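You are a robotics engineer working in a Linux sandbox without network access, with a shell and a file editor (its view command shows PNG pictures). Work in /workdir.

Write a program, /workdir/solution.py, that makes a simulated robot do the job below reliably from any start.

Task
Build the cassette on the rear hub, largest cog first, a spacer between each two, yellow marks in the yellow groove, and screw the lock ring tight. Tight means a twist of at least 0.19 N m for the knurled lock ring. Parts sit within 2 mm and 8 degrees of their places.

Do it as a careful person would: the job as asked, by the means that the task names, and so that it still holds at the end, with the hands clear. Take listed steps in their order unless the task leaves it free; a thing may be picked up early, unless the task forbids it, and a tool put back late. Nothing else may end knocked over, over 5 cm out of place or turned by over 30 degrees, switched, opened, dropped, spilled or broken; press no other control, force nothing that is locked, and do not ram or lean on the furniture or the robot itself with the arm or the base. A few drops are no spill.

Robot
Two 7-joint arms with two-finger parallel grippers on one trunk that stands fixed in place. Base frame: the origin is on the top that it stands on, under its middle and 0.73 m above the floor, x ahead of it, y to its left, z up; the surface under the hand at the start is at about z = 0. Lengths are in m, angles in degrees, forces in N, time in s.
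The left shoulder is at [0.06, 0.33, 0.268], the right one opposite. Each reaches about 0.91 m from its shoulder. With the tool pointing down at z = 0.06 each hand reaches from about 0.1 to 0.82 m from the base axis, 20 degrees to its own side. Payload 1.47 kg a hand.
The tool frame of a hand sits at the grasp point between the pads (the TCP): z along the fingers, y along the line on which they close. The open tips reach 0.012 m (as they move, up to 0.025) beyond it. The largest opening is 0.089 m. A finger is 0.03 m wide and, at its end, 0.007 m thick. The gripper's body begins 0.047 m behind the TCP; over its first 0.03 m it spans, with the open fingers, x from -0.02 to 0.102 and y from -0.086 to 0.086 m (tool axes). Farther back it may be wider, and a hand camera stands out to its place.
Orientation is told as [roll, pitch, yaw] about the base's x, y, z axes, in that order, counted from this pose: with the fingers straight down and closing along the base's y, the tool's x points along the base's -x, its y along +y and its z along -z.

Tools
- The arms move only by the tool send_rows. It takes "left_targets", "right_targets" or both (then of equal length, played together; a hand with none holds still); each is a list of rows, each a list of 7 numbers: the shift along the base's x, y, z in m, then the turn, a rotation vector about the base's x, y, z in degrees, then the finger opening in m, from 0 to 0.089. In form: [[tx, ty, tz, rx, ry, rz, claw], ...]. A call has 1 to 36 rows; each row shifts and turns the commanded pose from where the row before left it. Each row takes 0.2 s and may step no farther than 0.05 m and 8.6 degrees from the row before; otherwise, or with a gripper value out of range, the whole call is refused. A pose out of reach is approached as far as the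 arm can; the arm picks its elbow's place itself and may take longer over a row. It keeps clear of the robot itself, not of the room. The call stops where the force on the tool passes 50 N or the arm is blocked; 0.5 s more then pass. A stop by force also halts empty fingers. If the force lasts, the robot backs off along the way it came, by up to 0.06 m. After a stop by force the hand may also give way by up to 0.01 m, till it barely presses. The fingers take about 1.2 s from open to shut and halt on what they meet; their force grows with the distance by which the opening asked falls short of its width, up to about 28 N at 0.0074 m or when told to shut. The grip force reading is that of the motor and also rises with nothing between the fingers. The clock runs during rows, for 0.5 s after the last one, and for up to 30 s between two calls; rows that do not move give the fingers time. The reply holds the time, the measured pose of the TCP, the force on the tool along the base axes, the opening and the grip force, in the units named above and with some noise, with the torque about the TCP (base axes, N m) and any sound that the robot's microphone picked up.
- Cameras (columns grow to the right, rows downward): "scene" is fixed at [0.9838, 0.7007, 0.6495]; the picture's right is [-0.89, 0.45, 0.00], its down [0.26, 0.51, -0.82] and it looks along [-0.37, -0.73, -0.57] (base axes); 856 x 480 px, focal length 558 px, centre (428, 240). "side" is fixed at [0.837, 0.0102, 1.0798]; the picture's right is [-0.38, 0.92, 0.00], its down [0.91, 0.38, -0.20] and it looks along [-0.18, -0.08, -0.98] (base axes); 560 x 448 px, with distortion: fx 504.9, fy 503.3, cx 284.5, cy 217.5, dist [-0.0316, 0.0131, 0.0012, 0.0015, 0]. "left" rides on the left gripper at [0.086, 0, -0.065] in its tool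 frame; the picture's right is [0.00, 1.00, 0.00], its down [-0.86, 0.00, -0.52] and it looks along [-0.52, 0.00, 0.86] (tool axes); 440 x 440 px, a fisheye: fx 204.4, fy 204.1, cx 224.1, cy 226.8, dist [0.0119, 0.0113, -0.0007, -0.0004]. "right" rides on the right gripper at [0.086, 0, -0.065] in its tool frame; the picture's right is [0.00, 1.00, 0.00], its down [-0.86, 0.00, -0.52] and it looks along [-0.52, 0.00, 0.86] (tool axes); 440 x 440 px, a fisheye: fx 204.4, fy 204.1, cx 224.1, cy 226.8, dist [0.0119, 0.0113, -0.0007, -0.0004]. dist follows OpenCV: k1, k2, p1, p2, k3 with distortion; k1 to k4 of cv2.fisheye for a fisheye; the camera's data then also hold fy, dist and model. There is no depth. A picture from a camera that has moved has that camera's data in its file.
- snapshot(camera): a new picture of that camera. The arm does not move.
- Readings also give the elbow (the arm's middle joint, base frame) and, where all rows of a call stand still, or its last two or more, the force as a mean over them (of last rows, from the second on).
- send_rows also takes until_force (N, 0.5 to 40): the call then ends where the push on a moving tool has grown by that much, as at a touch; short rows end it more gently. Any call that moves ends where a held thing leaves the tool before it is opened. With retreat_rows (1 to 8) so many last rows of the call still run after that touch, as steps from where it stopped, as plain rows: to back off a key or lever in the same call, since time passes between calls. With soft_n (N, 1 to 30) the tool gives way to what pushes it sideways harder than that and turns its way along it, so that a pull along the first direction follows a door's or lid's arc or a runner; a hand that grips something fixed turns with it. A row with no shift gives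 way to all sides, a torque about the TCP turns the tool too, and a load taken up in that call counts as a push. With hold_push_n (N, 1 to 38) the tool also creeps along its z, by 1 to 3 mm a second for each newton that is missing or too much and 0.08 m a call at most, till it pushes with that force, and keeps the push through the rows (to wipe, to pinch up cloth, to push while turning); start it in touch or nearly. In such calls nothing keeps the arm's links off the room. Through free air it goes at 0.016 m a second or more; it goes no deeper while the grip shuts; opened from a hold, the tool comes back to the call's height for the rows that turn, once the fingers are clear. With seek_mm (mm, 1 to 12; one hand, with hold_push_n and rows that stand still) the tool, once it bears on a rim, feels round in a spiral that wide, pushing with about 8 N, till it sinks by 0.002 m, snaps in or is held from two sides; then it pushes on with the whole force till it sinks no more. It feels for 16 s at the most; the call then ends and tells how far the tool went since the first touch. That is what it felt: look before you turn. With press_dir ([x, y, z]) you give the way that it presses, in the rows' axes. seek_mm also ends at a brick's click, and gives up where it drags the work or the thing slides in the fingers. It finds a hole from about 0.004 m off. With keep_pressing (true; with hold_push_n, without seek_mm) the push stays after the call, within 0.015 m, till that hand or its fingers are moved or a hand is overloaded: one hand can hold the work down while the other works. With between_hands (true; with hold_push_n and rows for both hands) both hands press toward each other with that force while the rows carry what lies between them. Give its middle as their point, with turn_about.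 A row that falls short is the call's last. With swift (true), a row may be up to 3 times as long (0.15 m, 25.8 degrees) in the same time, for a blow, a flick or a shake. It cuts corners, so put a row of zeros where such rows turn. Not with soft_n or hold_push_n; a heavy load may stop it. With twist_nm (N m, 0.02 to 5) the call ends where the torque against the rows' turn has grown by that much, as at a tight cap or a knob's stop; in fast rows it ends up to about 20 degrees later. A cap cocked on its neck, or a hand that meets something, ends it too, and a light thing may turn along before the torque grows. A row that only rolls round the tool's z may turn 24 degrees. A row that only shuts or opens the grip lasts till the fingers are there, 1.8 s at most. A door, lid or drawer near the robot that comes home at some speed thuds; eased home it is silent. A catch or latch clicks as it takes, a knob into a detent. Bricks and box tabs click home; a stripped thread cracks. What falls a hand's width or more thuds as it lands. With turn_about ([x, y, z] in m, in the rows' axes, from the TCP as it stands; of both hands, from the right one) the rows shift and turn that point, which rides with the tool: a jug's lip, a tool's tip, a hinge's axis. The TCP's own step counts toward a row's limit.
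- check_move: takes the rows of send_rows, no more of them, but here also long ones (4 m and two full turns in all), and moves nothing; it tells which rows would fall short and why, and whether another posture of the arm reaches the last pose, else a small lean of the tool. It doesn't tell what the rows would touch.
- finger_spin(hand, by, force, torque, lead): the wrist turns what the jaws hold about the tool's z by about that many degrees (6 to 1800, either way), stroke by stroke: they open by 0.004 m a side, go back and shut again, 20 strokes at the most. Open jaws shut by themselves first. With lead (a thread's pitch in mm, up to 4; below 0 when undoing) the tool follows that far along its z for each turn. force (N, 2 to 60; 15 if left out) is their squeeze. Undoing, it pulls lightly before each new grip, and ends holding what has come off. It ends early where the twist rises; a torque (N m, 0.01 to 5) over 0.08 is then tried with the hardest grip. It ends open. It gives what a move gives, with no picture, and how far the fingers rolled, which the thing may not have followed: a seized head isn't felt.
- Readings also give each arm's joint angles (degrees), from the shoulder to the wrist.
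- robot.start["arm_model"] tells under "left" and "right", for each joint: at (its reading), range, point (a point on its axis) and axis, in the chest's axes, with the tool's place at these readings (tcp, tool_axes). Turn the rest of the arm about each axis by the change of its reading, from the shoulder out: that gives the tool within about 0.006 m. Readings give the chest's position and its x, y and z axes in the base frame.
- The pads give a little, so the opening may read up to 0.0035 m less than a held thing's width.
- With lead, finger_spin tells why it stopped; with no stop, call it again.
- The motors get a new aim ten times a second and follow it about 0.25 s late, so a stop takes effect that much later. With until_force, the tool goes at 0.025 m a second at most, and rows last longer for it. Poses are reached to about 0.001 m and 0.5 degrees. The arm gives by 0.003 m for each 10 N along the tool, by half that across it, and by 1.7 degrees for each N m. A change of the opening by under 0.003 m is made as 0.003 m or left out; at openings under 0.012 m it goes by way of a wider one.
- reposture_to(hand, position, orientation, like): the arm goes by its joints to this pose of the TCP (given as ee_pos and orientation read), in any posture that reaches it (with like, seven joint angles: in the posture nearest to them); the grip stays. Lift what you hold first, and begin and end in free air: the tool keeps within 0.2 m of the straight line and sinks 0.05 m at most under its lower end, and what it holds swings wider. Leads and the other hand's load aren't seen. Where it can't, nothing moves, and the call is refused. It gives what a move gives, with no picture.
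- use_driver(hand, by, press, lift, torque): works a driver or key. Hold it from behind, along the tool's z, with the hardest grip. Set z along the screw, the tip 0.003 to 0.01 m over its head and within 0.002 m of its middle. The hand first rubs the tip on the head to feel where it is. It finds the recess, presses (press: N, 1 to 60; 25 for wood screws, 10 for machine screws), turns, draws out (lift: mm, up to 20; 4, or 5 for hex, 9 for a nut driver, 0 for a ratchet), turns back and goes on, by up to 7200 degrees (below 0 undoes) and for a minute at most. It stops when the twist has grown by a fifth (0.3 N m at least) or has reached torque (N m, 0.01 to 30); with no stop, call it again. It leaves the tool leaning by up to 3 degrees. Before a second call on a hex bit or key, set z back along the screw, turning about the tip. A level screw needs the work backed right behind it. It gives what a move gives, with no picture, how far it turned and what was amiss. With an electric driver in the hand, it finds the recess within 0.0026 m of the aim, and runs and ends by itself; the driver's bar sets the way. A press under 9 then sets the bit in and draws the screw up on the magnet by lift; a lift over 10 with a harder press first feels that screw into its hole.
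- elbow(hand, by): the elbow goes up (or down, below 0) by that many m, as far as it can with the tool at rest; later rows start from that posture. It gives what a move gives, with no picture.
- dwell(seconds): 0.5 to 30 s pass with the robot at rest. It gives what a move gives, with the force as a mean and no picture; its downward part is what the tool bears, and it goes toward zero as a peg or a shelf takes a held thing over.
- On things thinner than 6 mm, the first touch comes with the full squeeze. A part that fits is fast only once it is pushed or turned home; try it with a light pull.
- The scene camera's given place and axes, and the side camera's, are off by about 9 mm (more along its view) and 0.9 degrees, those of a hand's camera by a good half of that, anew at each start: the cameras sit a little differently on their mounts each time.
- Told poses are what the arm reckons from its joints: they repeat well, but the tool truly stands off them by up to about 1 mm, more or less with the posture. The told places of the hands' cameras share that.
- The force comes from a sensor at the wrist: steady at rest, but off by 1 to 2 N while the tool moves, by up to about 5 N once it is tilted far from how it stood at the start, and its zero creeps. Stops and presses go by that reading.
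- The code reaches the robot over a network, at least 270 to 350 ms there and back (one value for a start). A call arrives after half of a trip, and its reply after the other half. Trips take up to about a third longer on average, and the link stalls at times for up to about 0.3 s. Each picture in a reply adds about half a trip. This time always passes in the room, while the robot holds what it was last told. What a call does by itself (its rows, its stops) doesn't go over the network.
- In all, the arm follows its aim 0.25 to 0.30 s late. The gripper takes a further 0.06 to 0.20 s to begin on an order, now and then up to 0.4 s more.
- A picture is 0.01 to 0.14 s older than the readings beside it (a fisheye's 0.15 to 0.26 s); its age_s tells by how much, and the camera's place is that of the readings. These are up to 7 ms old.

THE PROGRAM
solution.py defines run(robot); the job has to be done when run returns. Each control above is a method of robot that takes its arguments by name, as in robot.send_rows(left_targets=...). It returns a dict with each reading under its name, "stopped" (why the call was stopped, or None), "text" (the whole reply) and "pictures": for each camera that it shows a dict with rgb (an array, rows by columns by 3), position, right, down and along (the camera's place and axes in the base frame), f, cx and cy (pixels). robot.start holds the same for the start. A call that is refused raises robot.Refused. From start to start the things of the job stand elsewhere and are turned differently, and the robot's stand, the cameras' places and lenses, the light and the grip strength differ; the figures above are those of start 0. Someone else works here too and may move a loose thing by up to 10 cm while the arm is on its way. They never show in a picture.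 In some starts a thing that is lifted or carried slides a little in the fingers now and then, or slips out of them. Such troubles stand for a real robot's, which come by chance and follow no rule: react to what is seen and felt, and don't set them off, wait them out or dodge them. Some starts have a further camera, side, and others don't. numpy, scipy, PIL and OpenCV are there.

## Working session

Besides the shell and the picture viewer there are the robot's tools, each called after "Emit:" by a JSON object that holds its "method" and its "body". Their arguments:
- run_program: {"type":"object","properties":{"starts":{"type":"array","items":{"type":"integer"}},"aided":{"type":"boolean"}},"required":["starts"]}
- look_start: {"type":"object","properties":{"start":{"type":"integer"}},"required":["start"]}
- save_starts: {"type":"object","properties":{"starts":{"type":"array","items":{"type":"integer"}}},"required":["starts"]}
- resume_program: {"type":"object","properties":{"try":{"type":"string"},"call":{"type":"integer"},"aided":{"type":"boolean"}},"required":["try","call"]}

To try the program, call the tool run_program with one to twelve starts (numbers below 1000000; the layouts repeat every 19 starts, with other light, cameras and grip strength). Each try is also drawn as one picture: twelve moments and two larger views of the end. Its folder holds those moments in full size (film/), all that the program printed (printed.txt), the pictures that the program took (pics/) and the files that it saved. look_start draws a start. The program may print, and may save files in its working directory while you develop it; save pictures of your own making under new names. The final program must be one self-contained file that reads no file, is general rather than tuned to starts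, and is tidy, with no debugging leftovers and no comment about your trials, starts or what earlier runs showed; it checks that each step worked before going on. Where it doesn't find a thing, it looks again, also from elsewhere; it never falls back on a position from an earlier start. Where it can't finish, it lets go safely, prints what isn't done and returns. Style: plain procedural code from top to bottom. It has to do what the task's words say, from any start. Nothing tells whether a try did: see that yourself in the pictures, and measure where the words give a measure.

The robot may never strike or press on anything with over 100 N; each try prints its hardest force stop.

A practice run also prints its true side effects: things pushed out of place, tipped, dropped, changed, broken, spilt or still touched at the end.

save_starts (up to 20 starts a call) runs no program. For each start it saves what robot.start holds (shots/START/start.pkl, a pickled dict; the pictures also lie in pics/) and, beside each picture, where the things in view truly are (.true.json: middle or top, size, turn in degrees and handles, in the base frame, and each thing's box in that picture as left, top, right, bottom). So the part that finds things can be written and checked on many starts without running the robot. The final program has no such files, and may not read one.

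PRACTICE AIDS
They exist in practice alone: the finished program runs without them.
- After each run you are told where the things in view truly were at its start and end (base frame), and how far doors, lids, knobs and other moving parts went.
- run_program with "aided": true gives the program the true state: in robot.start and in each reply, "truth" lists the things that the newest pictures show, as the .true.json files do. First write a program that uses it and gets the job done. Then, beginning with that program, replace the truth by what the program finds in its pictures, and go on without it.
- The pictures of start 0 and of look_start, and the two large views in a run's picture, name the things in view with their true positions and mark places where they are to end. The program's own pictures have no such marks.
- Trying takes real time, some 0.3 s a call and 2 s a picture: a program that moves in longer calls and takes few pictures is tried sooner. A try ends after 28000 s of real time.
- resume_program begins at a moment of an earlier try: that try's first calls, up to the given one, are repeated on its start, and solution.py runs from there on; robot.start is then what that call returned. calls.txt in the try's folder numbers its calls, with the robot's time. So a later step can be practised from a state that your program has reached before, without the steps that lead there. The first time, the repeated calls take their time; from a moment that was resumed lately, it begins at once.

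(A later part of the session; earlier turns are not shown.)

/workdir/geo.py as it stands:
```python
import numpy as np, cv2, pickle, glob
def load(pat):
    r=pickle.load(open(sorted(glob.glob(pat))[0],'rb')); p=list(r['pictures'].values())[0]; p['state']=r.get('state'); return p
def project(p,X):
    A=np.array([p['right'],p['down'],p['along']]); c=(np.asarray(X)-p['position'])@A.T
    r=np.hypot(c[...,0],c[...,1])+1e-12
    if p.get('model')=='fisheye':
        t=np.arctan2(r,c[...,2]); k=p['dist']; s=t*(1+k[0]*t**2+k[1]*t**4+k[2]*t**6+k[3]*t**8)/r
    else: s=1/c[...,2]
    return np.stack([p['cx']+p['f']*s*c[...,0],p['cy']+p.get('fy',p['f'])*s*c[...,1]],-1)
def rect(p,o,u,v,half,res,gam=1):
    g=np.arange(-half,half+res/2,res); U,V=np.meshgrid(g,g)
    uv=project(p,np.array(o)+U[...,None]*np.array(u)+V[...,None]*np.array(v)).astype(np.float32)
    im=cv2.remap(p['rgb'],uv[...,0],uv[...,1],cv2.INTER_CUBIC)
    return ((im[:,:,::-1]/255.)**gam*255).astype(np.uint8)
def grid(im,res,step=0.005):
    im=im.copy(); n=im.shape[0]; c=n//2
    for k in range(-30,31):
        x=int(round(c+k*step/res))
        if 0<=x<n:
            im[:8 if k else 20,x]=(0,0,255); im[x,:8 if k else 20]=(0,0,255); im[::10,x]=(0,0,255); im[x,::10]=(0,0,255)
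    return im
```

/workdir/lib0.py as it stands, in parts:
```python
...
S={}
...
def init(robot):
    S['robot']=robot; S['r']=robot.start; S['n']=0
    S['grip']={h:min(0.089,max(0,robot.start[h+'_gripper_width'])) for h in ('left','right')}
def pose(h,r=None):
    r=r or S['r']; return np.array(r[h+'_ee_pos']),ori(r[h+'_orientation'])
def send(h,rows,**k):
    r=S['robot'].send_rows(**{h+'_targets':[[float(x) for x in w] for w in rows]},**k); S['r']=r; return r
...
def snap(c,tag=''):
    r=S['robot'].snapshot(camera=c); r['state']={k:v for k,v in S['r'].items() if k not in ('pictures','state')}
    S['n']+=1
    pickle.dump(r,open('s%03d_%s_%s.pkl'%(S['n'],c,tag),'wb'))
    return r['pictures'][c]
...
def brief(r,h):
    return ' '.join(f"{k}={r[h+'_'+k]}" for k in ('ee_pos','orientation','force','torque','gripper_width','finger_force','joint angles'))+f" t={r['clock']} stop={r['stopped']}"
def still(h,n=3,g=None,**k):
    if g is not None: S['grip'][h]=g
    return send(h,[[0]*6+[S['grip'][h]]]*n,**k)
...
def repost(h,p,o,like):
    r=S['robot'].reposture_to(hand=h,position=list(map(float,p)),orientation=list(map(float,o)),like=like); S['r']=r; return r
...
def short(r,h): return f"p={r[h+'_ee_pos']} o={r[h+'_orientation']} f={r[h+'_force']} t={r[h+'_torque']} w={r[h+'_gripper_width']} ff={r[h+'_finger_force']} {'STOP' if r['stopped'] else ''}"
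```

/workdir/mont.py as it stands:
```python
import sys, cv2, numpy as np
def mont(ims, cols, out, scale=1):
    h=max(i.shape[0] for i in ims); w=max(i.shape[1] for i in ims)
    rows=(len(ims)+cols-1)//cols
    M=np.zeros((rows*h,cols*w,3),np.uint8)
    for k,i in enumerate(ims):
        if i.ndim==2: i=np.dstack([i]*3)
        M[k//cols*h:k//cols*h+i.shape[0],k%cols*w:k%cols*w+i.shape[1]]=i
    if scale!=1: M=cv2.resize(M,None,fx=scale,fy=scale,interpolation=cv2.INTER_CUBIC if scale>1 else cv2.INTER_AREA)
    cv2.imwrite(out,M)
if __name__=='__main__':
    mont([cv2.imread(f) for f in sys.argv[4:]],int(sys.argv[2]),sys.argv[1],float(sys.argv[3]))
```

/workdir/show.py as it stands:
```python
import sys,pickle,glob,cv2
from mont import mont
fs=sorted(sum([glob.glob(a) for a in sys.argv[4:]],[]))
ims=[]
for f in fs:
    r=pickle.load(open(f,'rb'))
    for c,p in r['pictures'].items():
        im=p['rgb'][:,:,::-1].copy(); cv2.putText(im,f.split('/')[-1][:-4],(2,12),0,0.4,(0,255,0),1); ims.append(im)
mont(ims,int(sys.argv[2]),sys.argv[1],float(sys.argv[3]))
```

View /workdir/v/a.png

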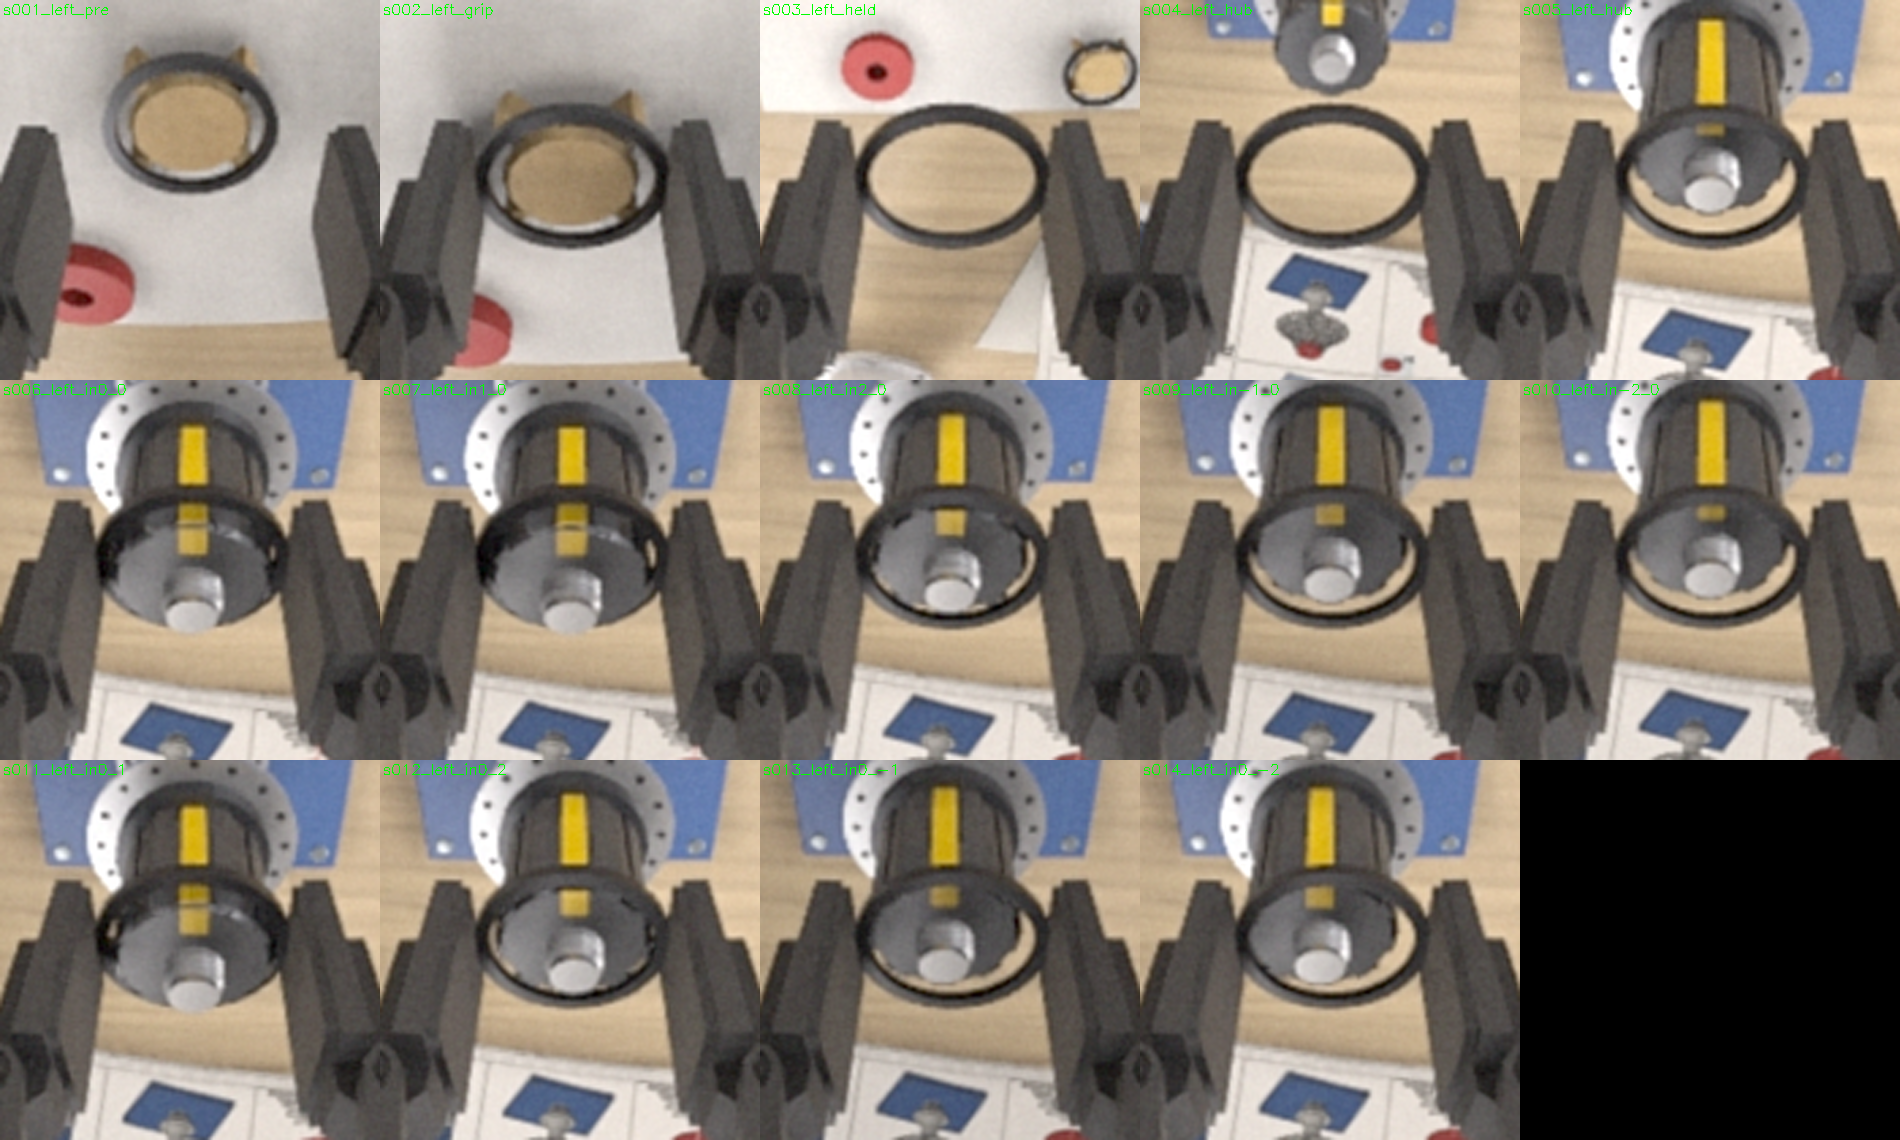

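```bash
cd /workdir; cat > lib1.py <<'E'
def unit(a): return np.array([np.cos(np.radians(a)),np.sin(np.radians(a)),0.])
UP=np.array([0,0,1.])
def frame(x,z): return np.array([x,np.cross(z,x),z]).T
def down(a): return frame(unit(a),-UP)     # camera towards a
def split(h,R):
    z=R[:,2]; ax=np.cross(-UP,z); s=np.linalg.norm(ax)
    sw=ax/s*np.arctan2(s,-z[2]) if s>1e-9 else np.zeros(3)
    x=Rot.from_rotvec(-sw).apply(R[:,0]); a=np.degrees(np.arctan2(x[1],x[0]))
    lo=S['lo'][h]
    return np.r_[sw,(a-lo)%360+lo]
def join(v): return Rot.from_rotvec(v[:3]).as_matrix()@down(v[3])
def go(h,p=None,R=None,g=None,step=0.035,ang=7.5,about=None,**k):
    p0,Ra=pose(h)
    p=p0 if p is None else np.array(p,float); R=Ra if R is None else R
    if g is not None: S['grip'][h]=g
    a,b=split(h,Ra),split(h,R)
    n=int(max(1,np.ceil(np.linalg.norm(p-p0)/step),np.ceil((np.degrees(np.linalg.norm(b[:3]-a[:3]))+abs(b[3]-a[3]))/ang)))
    Rs=[join(a+(b-a)*i/n) for i in range(n+1)]
    rows=[list((p-p0)/n)+list(Rot.from_matrix(Rs[i+1]@Rs[i].T).as_rotvec(degrees=True))+[S['grip'][h]] for i in range(n)]
    while rows:
        r=send(h,rows[:36],**k); rows=rows[36:]
        if r['stopped']: print('STOP',r['stopped']); break
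    e=np.linalg.norm(pose(h)[0]-p); ea=np.linalg.norm(Rot.from_matrix(R@pose(h)[1].T).as_rotvec(degrees=True))
    if e>0.002 or ea>1: print('move err',h,round(e,4),round(ea,1), brief(r,h), [l for l in r['text'].split('\n') if not l.startswith(('left_','right_','chest','clock'))])
    return r
S['lo']={'left':-135,'right':-180}
def extra(r): return [l for l in r['text'].split('\n') if not l.startswith(('left_','right_','chest','clock','left joints','right joints'))]
E
cat > t.py <<'E'
def run(robot):
    init(robot)
    T={t['name']:t for t in robot.start['truth']}
    hub=np.array(T['rear hub']['centre']); hub[2]=0.126; tg=T['rear hub']['yaw']-90
    go('right',[0.5,-0.25,0.36]); go('left',[0.5,0.25,0.36])
    repost('left',[0.55,0.25,0.3],[0,0,180],[-5,20,10,90,0,60,0])
    repost('right',[0.55,-0.25,0.3],[0,0,-180],[-5,20,10,90,0,60,0]); print(brief(S['r'],'right'))
    for name,N in [('twenty eight',28),('twenty four',24),('twenty one',21),('eighteen',18),('sixteen',16)]:
        t=T[name+' tooth cog']; c=np.array(t['centre']); a=t['yaw']+90; Rr=t['size'][0]/2
        n=unit(a); u=unit(a+90)
        rt=max(0.021,Rr-0.022)
        # looks
        go('right',c+[0,0,0.2],down(a+90))
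        go('right',c+UP*(Rr+0.04),down(a+90),g=0.03); snap('right',f'{N}top')
        go('right',c+UP*(Rr+0.04)-n*0.02,down(a)); snap('right',f'{N}front')
        go('right',c+UP*(Rr+0.04),down(a+90))
        tau=15; e=np.cos(np.radians(tau))*UP+np.sin(np.radians(tau))*u
        R=frame(np.cross(e,n)*1,-e)
        if R[:,0]@u<0: R=frame(-R[:,0],-e)
        go('right',c+e*(Rr+0.035),R,g=0.02)
        go('right',c+e*(rt+0.0247),R,until_force=6)
        r=still('right',1,g=0.0); print(N,'pick',short(r,'right'))
        r=go('right',pose('right')[0]+UP*0.03,step=0.01); print(short(r,'right'))
        go('right',pose('right')[0]*[1,1,0]+UP*0.32)
        # handover
        psi=95; d=unit(psi); C=hub+UP*0.13; Sep=105
        e=np.cos(np.radians(Sep))*d+np.sin(np.radians(Sep))*UP
        x=-np.sin(np.radians(Sep))*d+np.cos(np.radians(Sep))*UP
        R=frame(x,-e)
        go('right',None,down(psi-180)); r=go('right',C+e*(rt+0.0247),R); print(brief(r,'right'))
        side=unit(psi+90)
        r=go('left',C+d*(Rr+0.06),frame(side,-d),g=0.03); print(brief(r,'left')); snap('left',f'{N}inright')
        r=go('left',C+d*(Rr+0.04),frame(-UP,-d)); print(brief(r,'left')); snap('left',f'{N}edge')
        r=go('left',C+d*(rt+0.0247),until_force=5); print(short(r,'left'))
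        r=still('left',1,g=0.0); print(short(r,'left'),short(r,'right'))
        if N in (28,16): snap('scene',f'{N}both')
        r=still('right',1,g=0.03); print(short(r,'left'),short(r,'right'))
        go('right',C+e*(Rr+0.07))
        go('right',hub-d*0.15+UP*0.2,down(psi))
        RL=frame(side,-d)
        go('left',None,RL)
        r=go('left',hub+d*(rt+0.0247)+UP*0.016,RL); print(short(r,'left'))
        r=go('right',hub-d*0.086+UP*0.05); print(brief(r,'right')); snap('right',f'{N}over')
        r=go('right',hub-d*0.086+UP*0.02);  snap('right',f'{N}over')
        r=go('right',hub-d*0.05+UP*0.09);  snap('right',f'{N}far')
        if N in (28,16): snap('scene',f'{N}over')
        # park it on the bench, out of the way
        go('right',[0.55,-0.25,0.3],down(0))
        go('left',pose('left')[0]+UP*0.1); go('left',[0.52+0.0*N,0.55,0.11+0.0*N],g=0.0)
        still('left',1,g=0.04); go('left',pose('left')[0]+d*0.05,step=0.05); go('left',pose('left')[0]+UP*0.15)
        go('left',[0.55,0.25,0.3],down(0))
E
cat lib0.py lib1.py t.py > solution.py
```

```text
(no output)
```

Emit:
{"method": "run_program", "body": {"starts": [0], "aided": true}}

```text
start 0: the program ran to its end; ended at 474 s after 203 calls; force stops 0; side effects: none; picture: runs/008_start0/film.png
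truly, at the start (base frame, m): rear hub middle [0.543, 0.049, 0.068], turned 93.0 degrees; twenty eight tooth cog middle [0.437, -0.306, 0.067], turned -88.0 degrees; twenty four tooth cog middle [0.489, -0.305, 0.059], turned -88.0 degrees; twenty one tooth cog middle [0.645, -0.3, 0.053], turned -88.0 degrees; eighteen tooth cog middle [0.541, -0.303, 0.047], turned -88.0 degrees; sixteen tooth cog middle [0.593, -0.301, 0.043], turned -88.0 degrees; fourteen tooth cog middle [0.445, -0.176, 0.022], turned 127.0 degrees; thirteen tooth cog middle [0.629, -0.17, 0.022], turned 42.0 degrees; twelve tooth cog middle [0.537, -0.173, 0.022], turned 162.0 degrees; cassette spacer middle [0.638, 0.207, 0.023], turned 94.0 degrees; cassette spacer middle [0.633, 0.287, 0.023], turned 94.0 degrees; cassette spacer middle [0.627, 0.367, 0.023], turned 94.0 degrees; cassette spacer middle [0.559, 0.201, 0.023], turned 94.0 degrees; cassette spacer middle [0.553, 0.281, 0.023], turned 94.0 degrees; cassette spacer middle [0.547, 0.361, 0.023], turned 94.0 degrees; cassette spacer middle [0.479, 0.196, 0.023], turned 94.0 degrees
truly, at the end (base frame, m): rear hub middle [0.543, 0.049, 0.068], turned 93.0 degrees; twenty eight tooth cog middle [0.528, 0.544, 0.001], turned 90.0 degrees; twenty four tooth cog middle [0.523, 0.53, 0.003], turned 114.0 degrees; twenty one tooth cog middle [0.525, 0.54, 0.005], turned 96.0 degrees; eighteen tooth cog middle [0.522, 0.539, 0.006], turned 73.0 degrees; sixteen tooth cog middle [0.532, 0.478, 0.005], turned -84.0 degrees; fourteen tooth cog middle [0.445, -0.176, 0.022], turned 127.0 degrees; thirteen tooth cog middle [0.629, -0.17, 0.022], turned 42.0 degrees; twelve tooth cog middle [0.537, -0.173, 0.022], turned 162.0 degrees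; cassette spacer middle [0.638, 0.207, 0.023], turned 94.0 degrees; cassette spacer middle [0.633, 0.287, 0.023], turned 94.0 degrees; cassette spacer middle [0.627, 0.367, 0.023], turned 94.0 degrees; cassette spacer middle [0.559, 0.201, 0.023], turned 94.0 degrees; cassette spacer middle [0.553, 0.281, 0.023], turned 94.0 degrees; cassette spacer middle [0.547, 0.361, 0.023], turned 94.0 degrees; cassette spacer middle [0.479, 0.196, 0.023], turned 94.0 degrees
 stop=None ["right joints allow a turn about the tool's z of: [210.0, -180.0]"]
move err left 0.0023 0.2 ee_pos=[0.5485, 0.2512, 0.3013] orientation=[-0.2, 0.0, 180.0] force=[-0.1, -0.3, 0.4] torque=[0.04, -0.01, -0.01] gripper_width=0.04 finger_force=0.1 joint angles=[-23.5, 3.7, 33.8, 101.2, -2.3, 75.8, 10.8] t=381.4 stop=None ["left joints allow a turn about the tool's z of: [180.0, -160.0]"]
16 pick p=[0.5922, -0.2892, 0.0864] o=[-0.2, -14.7, -88.1] f=[0.1, -0.1, 0.1] t=[0.01, -0.02, 0.0] w=0.0015 ff=24.4 
p=[0.5931, -0.2892, 0.117] o=[-0.2, -14.8, -88.1] f=[0.1, -0.2, -0.3] t=[0.03, 0.0, -0.01] w=0.0015 ff=24.0 
ee_pos=[0.5431, 0.0377, 0.301] orientation=[0.0, -15.4, 94.8] force=[0.0, -0.4, -0.2] torque=[0.03, -0.03, -0.01] gripper_width=0.0015 finger_force=24.8 joint angles=[-98.7, -61.5, 79.4, 77.2, 79.5, 106.6, 87.4] t=412.1 stop=None
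ee_pos=[0.5342, 0.1438, 0.2573] orientation=[-90.0, -0.4, 4.8] force=[-1.3, 0.3, -0.2] torque=[-0.03, -0.03, 0.23] gripper_width=0.03 finger_force=0.1 joint angles=[-35.0, 18.8, 29.6, 124.6, 82.7, 84.1, 129.1] t=421.2 stop=None
ee_pos=[0.5367, 0.1231, 0.2558] orientation=[-150.4, -89.7, 65.5] force=[-1.2, 0.2, 0.4] torque=[0.06, -0.02, 0.23] gripper_width=0.03 finger_force=0.1 joint angles=[-35.8, 19.8, 33.7, 124.7, 84.5, 80.9, 39.1] t=425.0 stop=None
p=[0.5382, 0.095, 0.2565] o=[-130.7, -89.6, 45.8] f=[-1.2, 0.0, -0.2] t=[-0.03, -0.03, 0.22] w=0.03 ff=0.1 
p=[0.5384, 0.0952, 0.2554] o=[-133.3, -89.7, 48.3] f=[-1.2, 0.0, 0.2] t=[0.03, -0.06, 0.18] w=0.0015 ff=23.6  p=[0.543, 0.038, 0.3009] o=[0.1, -15.3, 94.9] f=[0.1, -0.3, -0.3] t=[0.04, -0.02, -0.01] w=0.0015 ff=24.5 
p=[0.5385, 0.0952, 0.2554] o=[-125.6, -89.6, 40.7] f=[-1.1, 0.2, 0.2] t=[0.03, -0.02, 0.2] w=0.0015 ff=24.0  p=[0.543, 0.038, 0.3009] o=[0.1, -15.3, 94.9] f=[-0.2, -0.3, -0.1] t=[0.04, -0.04, -0.01] w=0.03 ff=0.0 
p=[0.5392, 0.0945, 0.1415] o=[-90.1, -0.2, 5.0] f=[-1.3, 0.3, 0.1] t=[0.02, -0.03, 0.24] w=0.0015 ff=24.9 
ee_pos=[0.551, -0.0373, 0.1768] orientation=[-0.1, -0.1, -85.1] force=[0.0, -0.3, 0.2] torque=[0.02, -0.01, 0.01] gripper_width=0.03 finger_force=0.1 joint angles=[-93.5, -59.5, 94.2, 92.3, 59.5, 85.3, -98.2] t=446.1 stop=None
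move err left 0.0024 0.3 ee_pos=[0.5495, 0.2479, 0.301] orientation=[0.0, 0.3, -180.0] force=[-0.2, 0.0, 0.0] torque=[-0.01, -0.03, 0.0] gripper_width=0.04 finger_force=0.1 joint angles=[-29.9, 4.0, 40.8, 101.4, -2.8, 75.3, 11.6] t=473.5 stop=None ["left joints allow a turn about the tool's z of: [220.0, -160.0]"]
```

```bash
cd /workdir; cut -c1-330 runs/008_start0/printed.txt | head -40; python3 show.py v/a.png 2 1.1 'runs/008_start0/s*scene*'; python3 show.py v/b.png 7 0.65 'runs/008_start0/s*_left*' 'runs/008_start0/s*_right*'
```

```text
ee_pos=[0.5502, -0.2502, 0.2997] orientation=[-0.1, 0.1, -180.0] force=[0.4, -0.1, -0.2] torque=[0.02, 0.06, 0.0] gripper_width=0.0888 finger_force=0.1 joint angles=[-2.1, 3.4, 11.7, 101.2, -0.6, 75.4, 9.7] t=13.0 stop=None
28 pick p=[0.4363, -0.2903, 0.1262] o=[0.1, -14.6, -88.2] f=[0.3, 0.1, 0.1] t=[-0.01, 0.01, -0.01] w=0.0015 ff=24.9 
p=[0.4364, -0.2902, 0.1565] o=[0.0, -14.6, -88.2] f=[0.2, -0.2, -1.4] t=[0.04, 0.02, -0.01] w=0.0015 ff=24.7 
ee_pos=[0.5444, 0.0346, 0.3142] orientation=[0.3, -15.0, 94.9] force=[0.4, 0.0, -1.2] torque=[0.03, 0.05, 0.02] gripper_width=0.0015 finger_force=24.3 joint angles=[-1.2, 25.4, 44.4, 79.7, -5.2, 73.2, 125.2] t=44.1 stop=None
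ee_pos=[0.5317, 0.1687, 0.2561] orientation=[-90.2, 0.4, 4.7] force=[-1.1, 0.5, 0.0] torque=[0.0, -0.03, 0.19] gripper_width=0.03 finger_force=0.0 joint angles=[-15.2, 17.2, 4.2, 123.9, 84.3, 93.3, 129.2] t=53.3 stop=None
ee_pos=[0.5339, 0.1461, 0.256] orientation=[126.7, -89.8, 148.2] force=[-1.2, 0.3, -0.1] torque=[-0.02, -0.03, 0.21] gripper_width=0.03 finger_force=0.0 joint angles=[-14.2, 16.9, 6.5, 124.5, 86.6, 90.6, 38.5] t=57.3 stop=None
p=[0.5375, 0.1102, 0.2554] o=[144.5, -89.9, 130.5] f=[-1.4, 0.5, 0.1] t=[0.02, -0.03, 0.24] w=0.03 ff=0.1 
p=[0.5382, 0.1102, 0.2555] o=[154.8, -89.9, 120.2] f=[-1.1, 0.3, -0.2] t=[-0.01, -0.01, 0.22] w=0.0015 ff=24.7  p=[0.5447, 0.0336, 0.3148] o=[0.1, -15.1, 94.9] f=[0.2, 0.0, -1.1] t=[-0.01, 0.02, 0.0] w=0.0015 ff=24.2 
p=[0.5382, 0.1102, 0.2553] o=[113.5, -90.0, 161.5] f=[-1.1, 0.7, 0.2] t=[0.09, -0.02, 0.2] w=0.0015 ff=24.3  p=[0.5448, 0.0336, 0.3148] o=[0.1, -15.1, 94.9] f=[0.3, -0.2, 0.0] t=[0.03, 0.05, 0.01] w=0.03 ff=0.1 
p=[0.5381, 0.1099, 0.1419] o=[-90.2, -0.1, 5.3] f=[-1.3, 0.6, 0.4] t=[0.11, -0.03, 0.24] w=0.0015 ff=24.7 
ee_pos=[0.5504, -0.0362, 0.1761] orientation=[0.0, 0.1, -84.7] force=[0.4, 0.1, -0.1] torque=[-0.02, 0.04, 0.01] gripper_width=0.03 finger_force=0.1 joint angles=[-19.4, 40.6, 66.3, 94.7, -39.0, 71.1, -40.1] t=78.7 stop=None
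move err left 0.0023 0.4 ee_pos=[0.5495, 0.2516, 0.3016] orientation=[-0.2, 0.3, 179.8] force=[-0.2, 0.5, -0.1] torque=[-0.08, -0.03, 0.0] gripper_width=0.04 finger_force=0.1 joint angles=[-10.3, 3.1, 20.1, 101.5, -1.3, 75.3, 9.9] t=105.9 stop=None ["left joints allow a turn about the tool's z of: [180.0, -160.0]"]
24 pick p=[0.488, -0.2909, 0.1107] o=[0.1, -15.1, -88.1] f=[1.8, -0.2, -0.2] t=[0.05, -0.1, -0.04] w=0.0019 ff=24.7 
p=[0.4879, -0.2912, 0.1401] o=[-0.2, -15.2, -87.9] f=[0.4, -0.3, -1.1] t=[0.04, 0.05, -0.02] w=0.0015 ff=24.2 
ee_pos=[0.5443, 0.0359, 0.3072] orientation=[-0.1, -14.9, 95.2] force=[-0.2, -0.3, -1.4] torque=[0.04, -0.03, -0.01] gripper_width=0.0015 finger_force=24.9 joint angles=[-99.2, -42.4, 101.8, 77.4, 56.2, 90.7, 92.9] t=137.4 stop=None
move err left 0.0021 0.3 ee_pos=[0.5352, 0.1591, 0.257] orientation=[-89.9, 0.3, 5.0] force=[-1.7, 0.6, 0.2] torque=[0.04, -0.03, 0.29] gripper_width=0.03 finger_force=0.1 joint angles=[-19.7, 17.2, 10.6, 123.9, 84.5, 90.4, 129.5] t=146.5 stop=None ["left joints allow a turn about the tool's z of: [300.0, -40.0]"]
ee_pos=[0.5352, 0.1591, 0.257] orientation=[-89.9, 0.3, 5.0] force=[-1.7, 0.6, 0.2] torque=[0.04, -0.03, 0.29] gripper_width=0.03 finger_force=0.1 joint angles=[-19.7, 17.2, 10.6, 123.9, 84.5, 90.4, 129.5] t=146.5 stop=None
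ee_pos=[0.5347, 0.1386, 0.256] orientation=[155.8, -89.6, 119.3] force=[-1.4, 0.4, 0.1] torque=[0.02, -0.03, 0.25] gripper_width=0.03 finger_force=0.1 joint angles=[-18.6, 17.2, 12.4, 124.7, 86.7, 88.5, 38.4] t=150.4 stop=None
p=[0.5385, 0.102, 0.256] o=[84.4, -89.7, -169.4] f=[-1.4, 0.6, 0.4] t=[0.06, -0.03, 0.25] w=0.03 ff=0.0 
p=[0.5385, 0.1023, 0.2559] o=[83.6, -89.7, -168.5] f=[-1.1, 0.6, 0.4] t=[0.06, 0.0, 0.23] w=0.0015 ff=24.4  p=[0.544, 0.0359, 0.3071] o=[-0.2, -14.8, 95.2] f=[-0.1, -0.1, -1.2] t=[0.02, -0.03, 0.01] w=0.0015 ff=24.4 
p=[0.5385, 0.1023, 0.2558] o=[74.6, -89.7, -159.5] f=[-1.4, 0.5, 0.3] t=[0.09, -0.02, 0.24] w=0.0015 ff=24.3  p=[0.5441, 0.0359, 0.3072] o=[0.3, -15.1, 95.1] f=[0.1, -0.1, -0.3] t=[0.02, 0.01, 0.0] w=0.03 ff=0.0 
p=[0.5381, 0.1014, 0.1413] o=[-89.9, 0.0, 5.2] f=[-1.4, 0.6, 0.4] t=[0.11, -0.03, 0.25] w=0.0015 ff=24.5 
ee_pos=[0.5501, -0.0372, 0.1763] orientation=[0.0, 0.1, -85.1] force=[0.3, 0.0, -0.1] torque=[0.0, 0.06, 0.0] gripper_width=0.03 finger_force=0.1 joint angles=[-106.1, -32.5, 126.3, 95.9, 28.3, 66.2, -82.2] t=171.3 stop=None
21 pick p=[0.644, -0.287, 0.0973] o=[0.1, -15.1, -87.9] f=[0.5, -0.4, -0.1] t=[0.05, 0.0, -0.02] w=0.0015 ff=24.1 
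p=[0.6443, -0.2877, 0.1277] o=[0.0, -15.1, -87.9] f=[0.2, -0.3, -0.8] t=[0.04, 0.02, -0.01] w=0.0015 ff=24.3 
ee_pos=[0.5444, 0.0374, 0.3025] orientation=[0.0, -14.9, 94.9] force=[0.2, 0.3, -0.7] torque=[-0.04, 0.0, -0.01] gripper_width=0.0015 finger_force=24.3 joint angles=[-98.2, -48.2, 94.9, 77.2, 63.2, 94.9, 90.9] t=229.3 stop=None
ee_pos=[0.5352, 0.1522, 0.2566] orientation=[-90.1, -0.1, 5.0] force=[-1.1, 0.2, 0.8] torque=[0.13, -0.03, 0.19] gripper_width=0.03 finger_force=0.1 joint angles=[-25.1, 17.6, 17.5, 124.2, 84.2, 88.1, 129.1] t=238.5 stop=None
ee_pos=[0.5353, 0.1327, 0.2563] orientation=[-101.1, -90.0, 15.9] force=[-1.1, 0.6, 0.6] torque=[0.1, -0.02, 0.2] gripper_width=0.03 finger_force=0.0 joint angles=[-23.7, 17.5, 19.0, 124.6, 85.9, 86.1, 39.1] t=242.3 stop=None
p=[0.5382, 0.0959, 0.256] o=[-96.1, -89.8, 11.0] f=[-1.3, 0.3, 0.6] t=[0.11, -0.03, 0.22] w=0.03 ff=0.1 
p=[0.5387, 0.0961, 0.2558] o=[-89.2, -89.8, 4.2] f=[0.4, 0.1, 0.8] t=[0.13, -0.03, 0.31] w=0.0015 ff=24.2  p=[0.5439, 0.0372, 0.3021] o=[0.1, -15.0, 95.0] f=[-1.6, 0.0, -0.4] t=[0.04, 0.12, 0.04] w=0.0015 ff=23.9 
p=[0.5383, 0.0961, 0.2557] o=[-86.9, -89.8, 1.7] f=[-1.6, 0.1, 0.8] t=[0.14, -0.02, 0.27] w=0.0015 ff=24.8  p=[0.544, 0.0364, 0.3023] o=[0.1, -15.0, 95.0] f=[0.1, -0.2, -0.1] t=[0.04, 0.01, 0.0] w=0.03 ff=0.0 
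p=[0.5385, 0.0952, 0.1422] o=[-90.0, -0.1, 5.0] f=[-1.7, 0.0, 0.7] t=[0.14, -0.01, 0.28] w=0.0015 ff=24.1 
ee_pos=[0.5509, -0.0374, 0.1761] orientation=[0.0, -0.1, -85.1] force=[0.0, -0.3, 0.1] torque=[0.04, -0.02, 0.0] gripper_width=0.03 finger_force=0.0 joint angles=[-102.1, -36.5, 119.7, 95.2, 33.6, 68.6, -85.4] t=263.0 stop=None
18 pick p=[0.5403, -0.2917, 0.0907] o=[0.0, -15.0, -87.9] f=[0.6, -0.3, 0.1] t=[0.04, -0.05, -0.01] w=0.0015 ff=23.9 
p=[0.5405, -0.2909, 0.1209] o=[-0.1, -15.0, -87.9] f=[0.0, -0.2, -0.7] t=[0.02, -0.02, 0.0] w=0.0015 ff=24.4 
ee_pos=[0.5439, 0.038, 0.3002] orientation=[0.2, -15.0, 95.2] force=[0.3, -0.4, -0.4] torque=[0.05, 0.02, 0.0] gripper_width=0.0015 finger_force=24.6 joint angles=[-98.3, -55.9, 86.1, 76.7, 72.5, 101.6, 88.4] t=320.9 stop=None
ee_pos=[0.5349, 0.1453, 0.2554] orientation=[-90.1, -0.2, 4.8] force=[-1.1, 0.4, 0.4] torque=[0.07, -0.02, 0.19] gripper_width=0.03 finger_force=0.1 joint angles=[-30.1, 18.4, 24.0, 124.3, 83.6, 85.8, 128.9] t=330.1 stop=None
ee_pos=[0.536, 0.127, 0.2561] orientation=[-160.0, -90.0, 75.1] force=[-1.3, 0.2, 0.3] torque=[0.05, -0.03, 0.22] gripper_width=0.03 finger_force=0.0 joint angles=[-28.6, 18.2, 25.2, 124.7, 85.6, 83.8, 39.0] t=333.9 stop=None
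p=[0.5389, 0.0946, 0.2555] o=[-90.8, -90.0, 5.8] f=[-1.9, 0.3, 0.4] t=[0.06, -0.03, 0.31] w=0.03 ff=0.1 
p=[0.5389, 0.095, 0.2556] o=[-82.3, -90.0, -2.6] f=[-0.6, -0.2, 0.6] t=[0.08, -0.04, 0.25] w=0.0015 ff=24.6  p=[0.5437, 0.0381, 0.3001] o=[0.2, -15.0, 95.2] f=[-0.5, -0.1, -0.6] t=[0.05, 0.05, 0.01] w=0.0015 ff=24.5 
```

View /workdir/v/a.png

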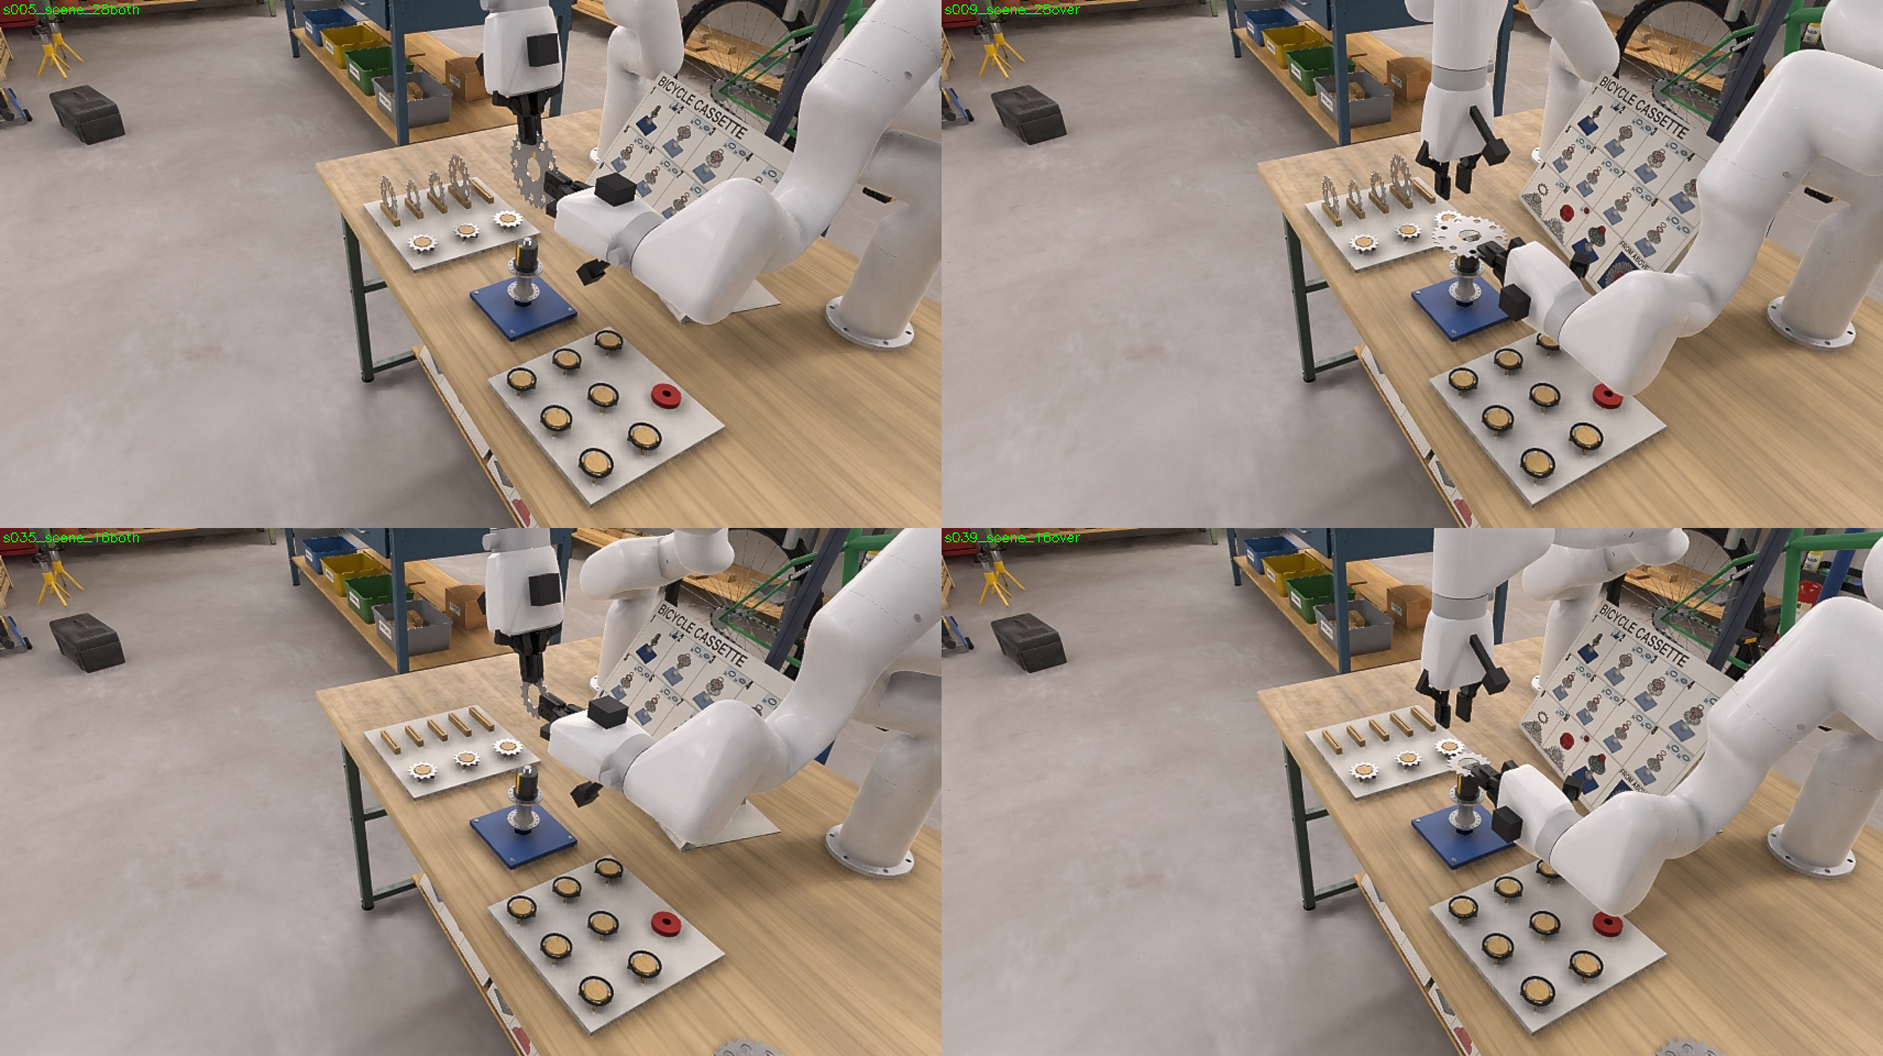

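View /workdir/v/b.png

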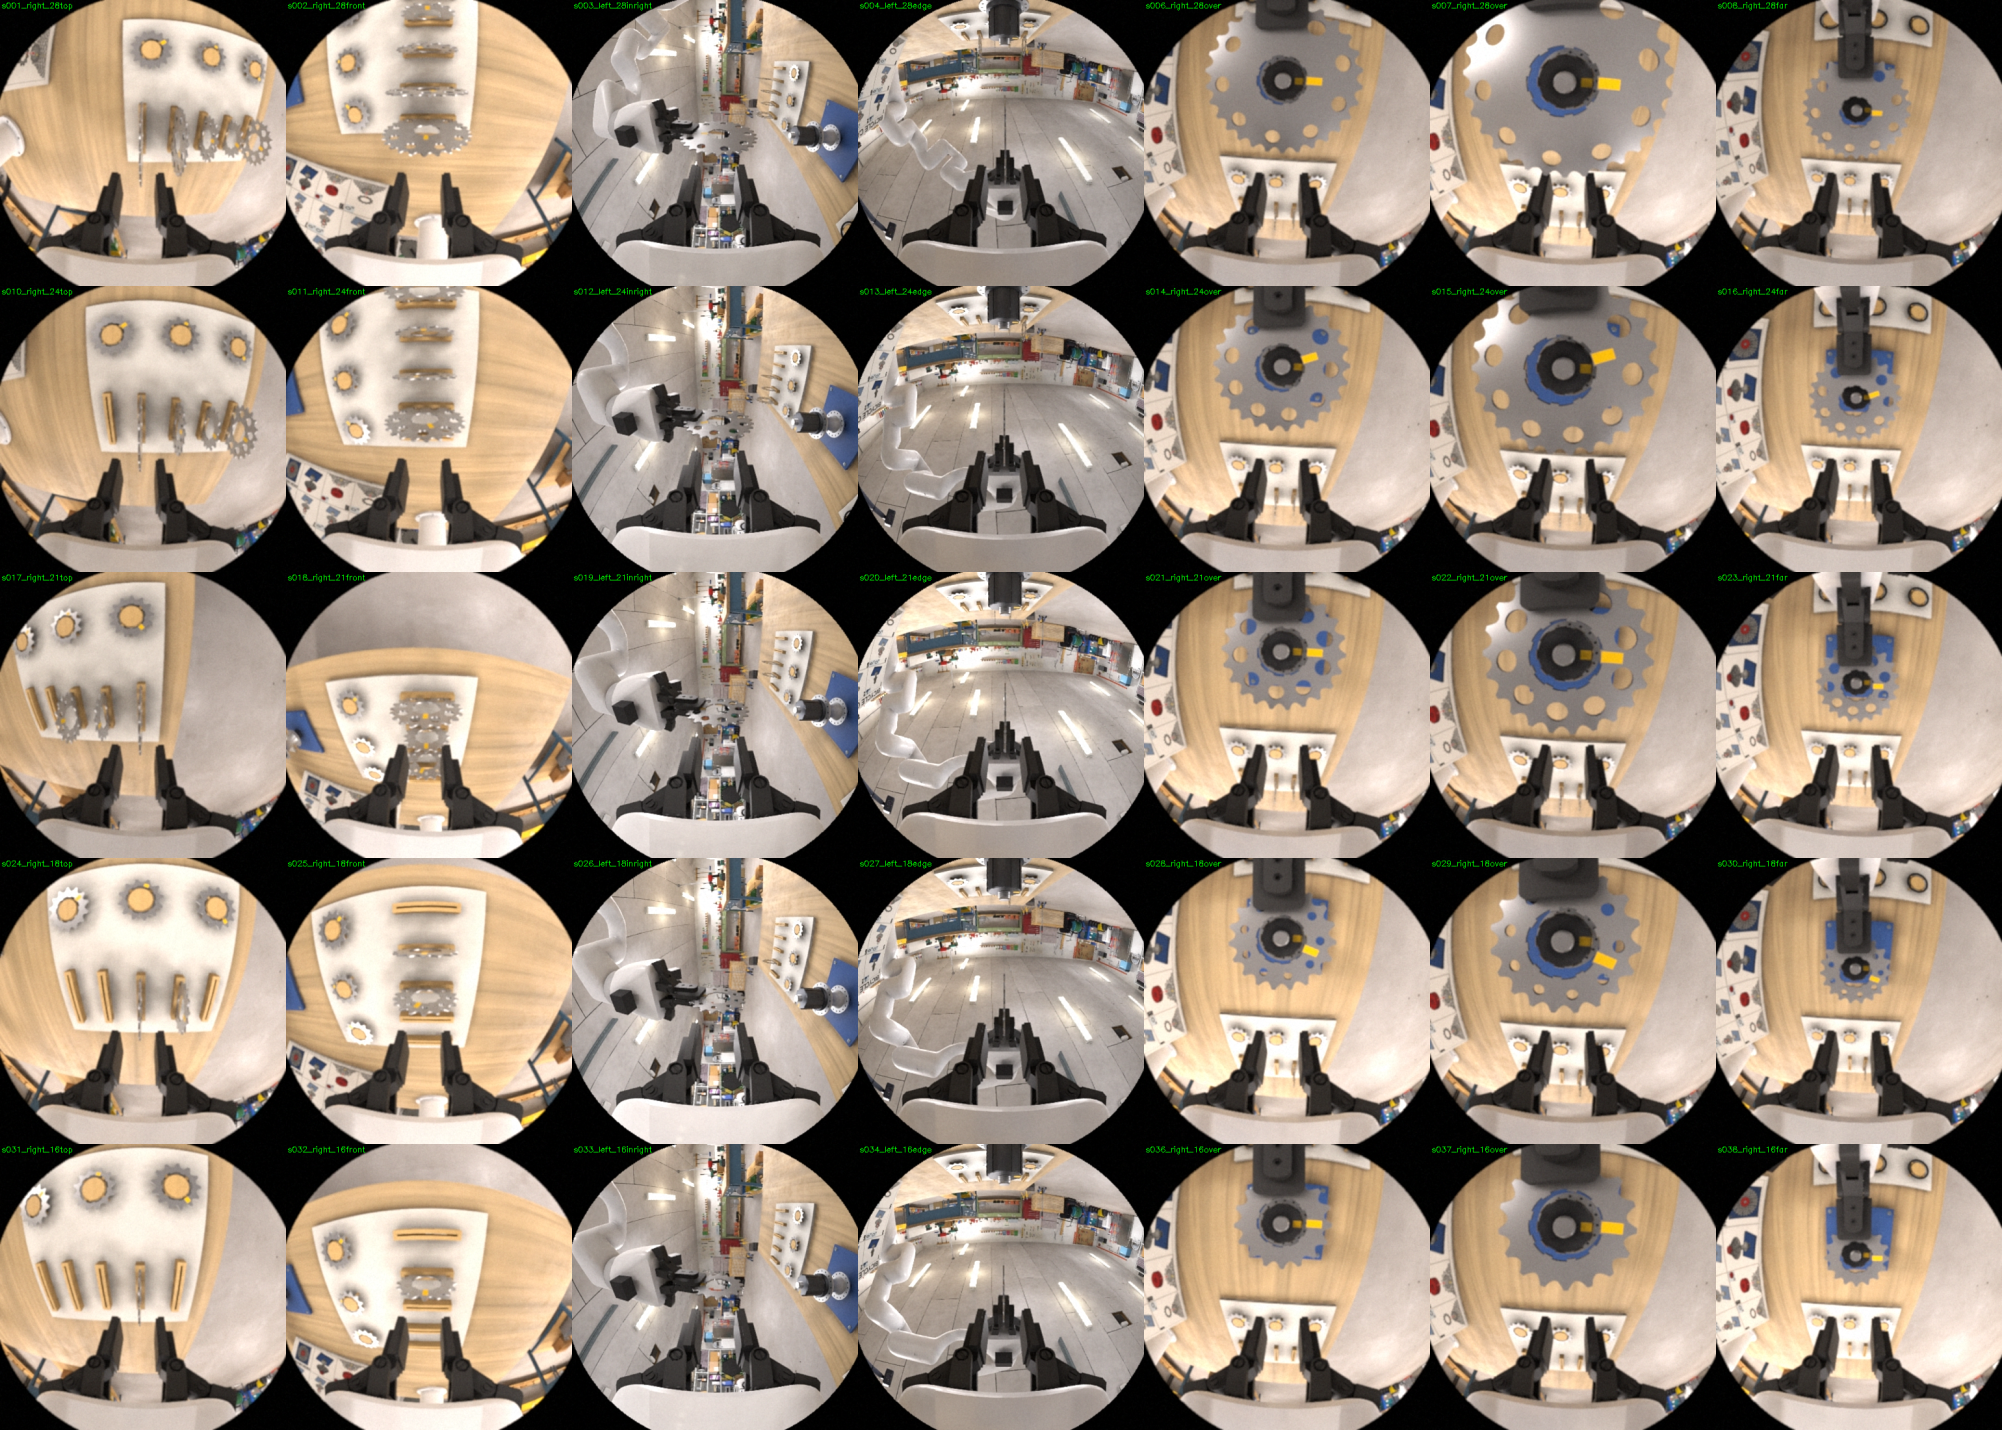

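```bash
cd /workdir; python3 - <<'E'
from geo import *
from mont import mont
R='runs/008_start0/'
res=0.000125
ims=[]
for n in (7,15,22,29,37):
    p=load(R+f's{n:03d}*'); print(p['position'])
    ims.append(grid(rect(p,[0.5465,0.0515,0.143],[-1,0,0],[0,-1,0],0.06,res),res))
mont(ims[:4],2,'v/a.png')
res=0.00005
mont([grid(rect(load(R+f's{n:03d}*'),[0.5465,0.0515,0.143],[-1,0,0],[0,-1,0],h,h/470),h/470) for n,h in ((22,0.03),(37,0.04))],2,'v/b.png')
E
```

```text
[0.5422 0.0487 0.211 ]
[0.5426 0.0498 0.2106]
[0.5428 0.0501 0.2101]
[0.5431 0.0503 0.2101]
[0.5425 0.0502 0.2099]
```

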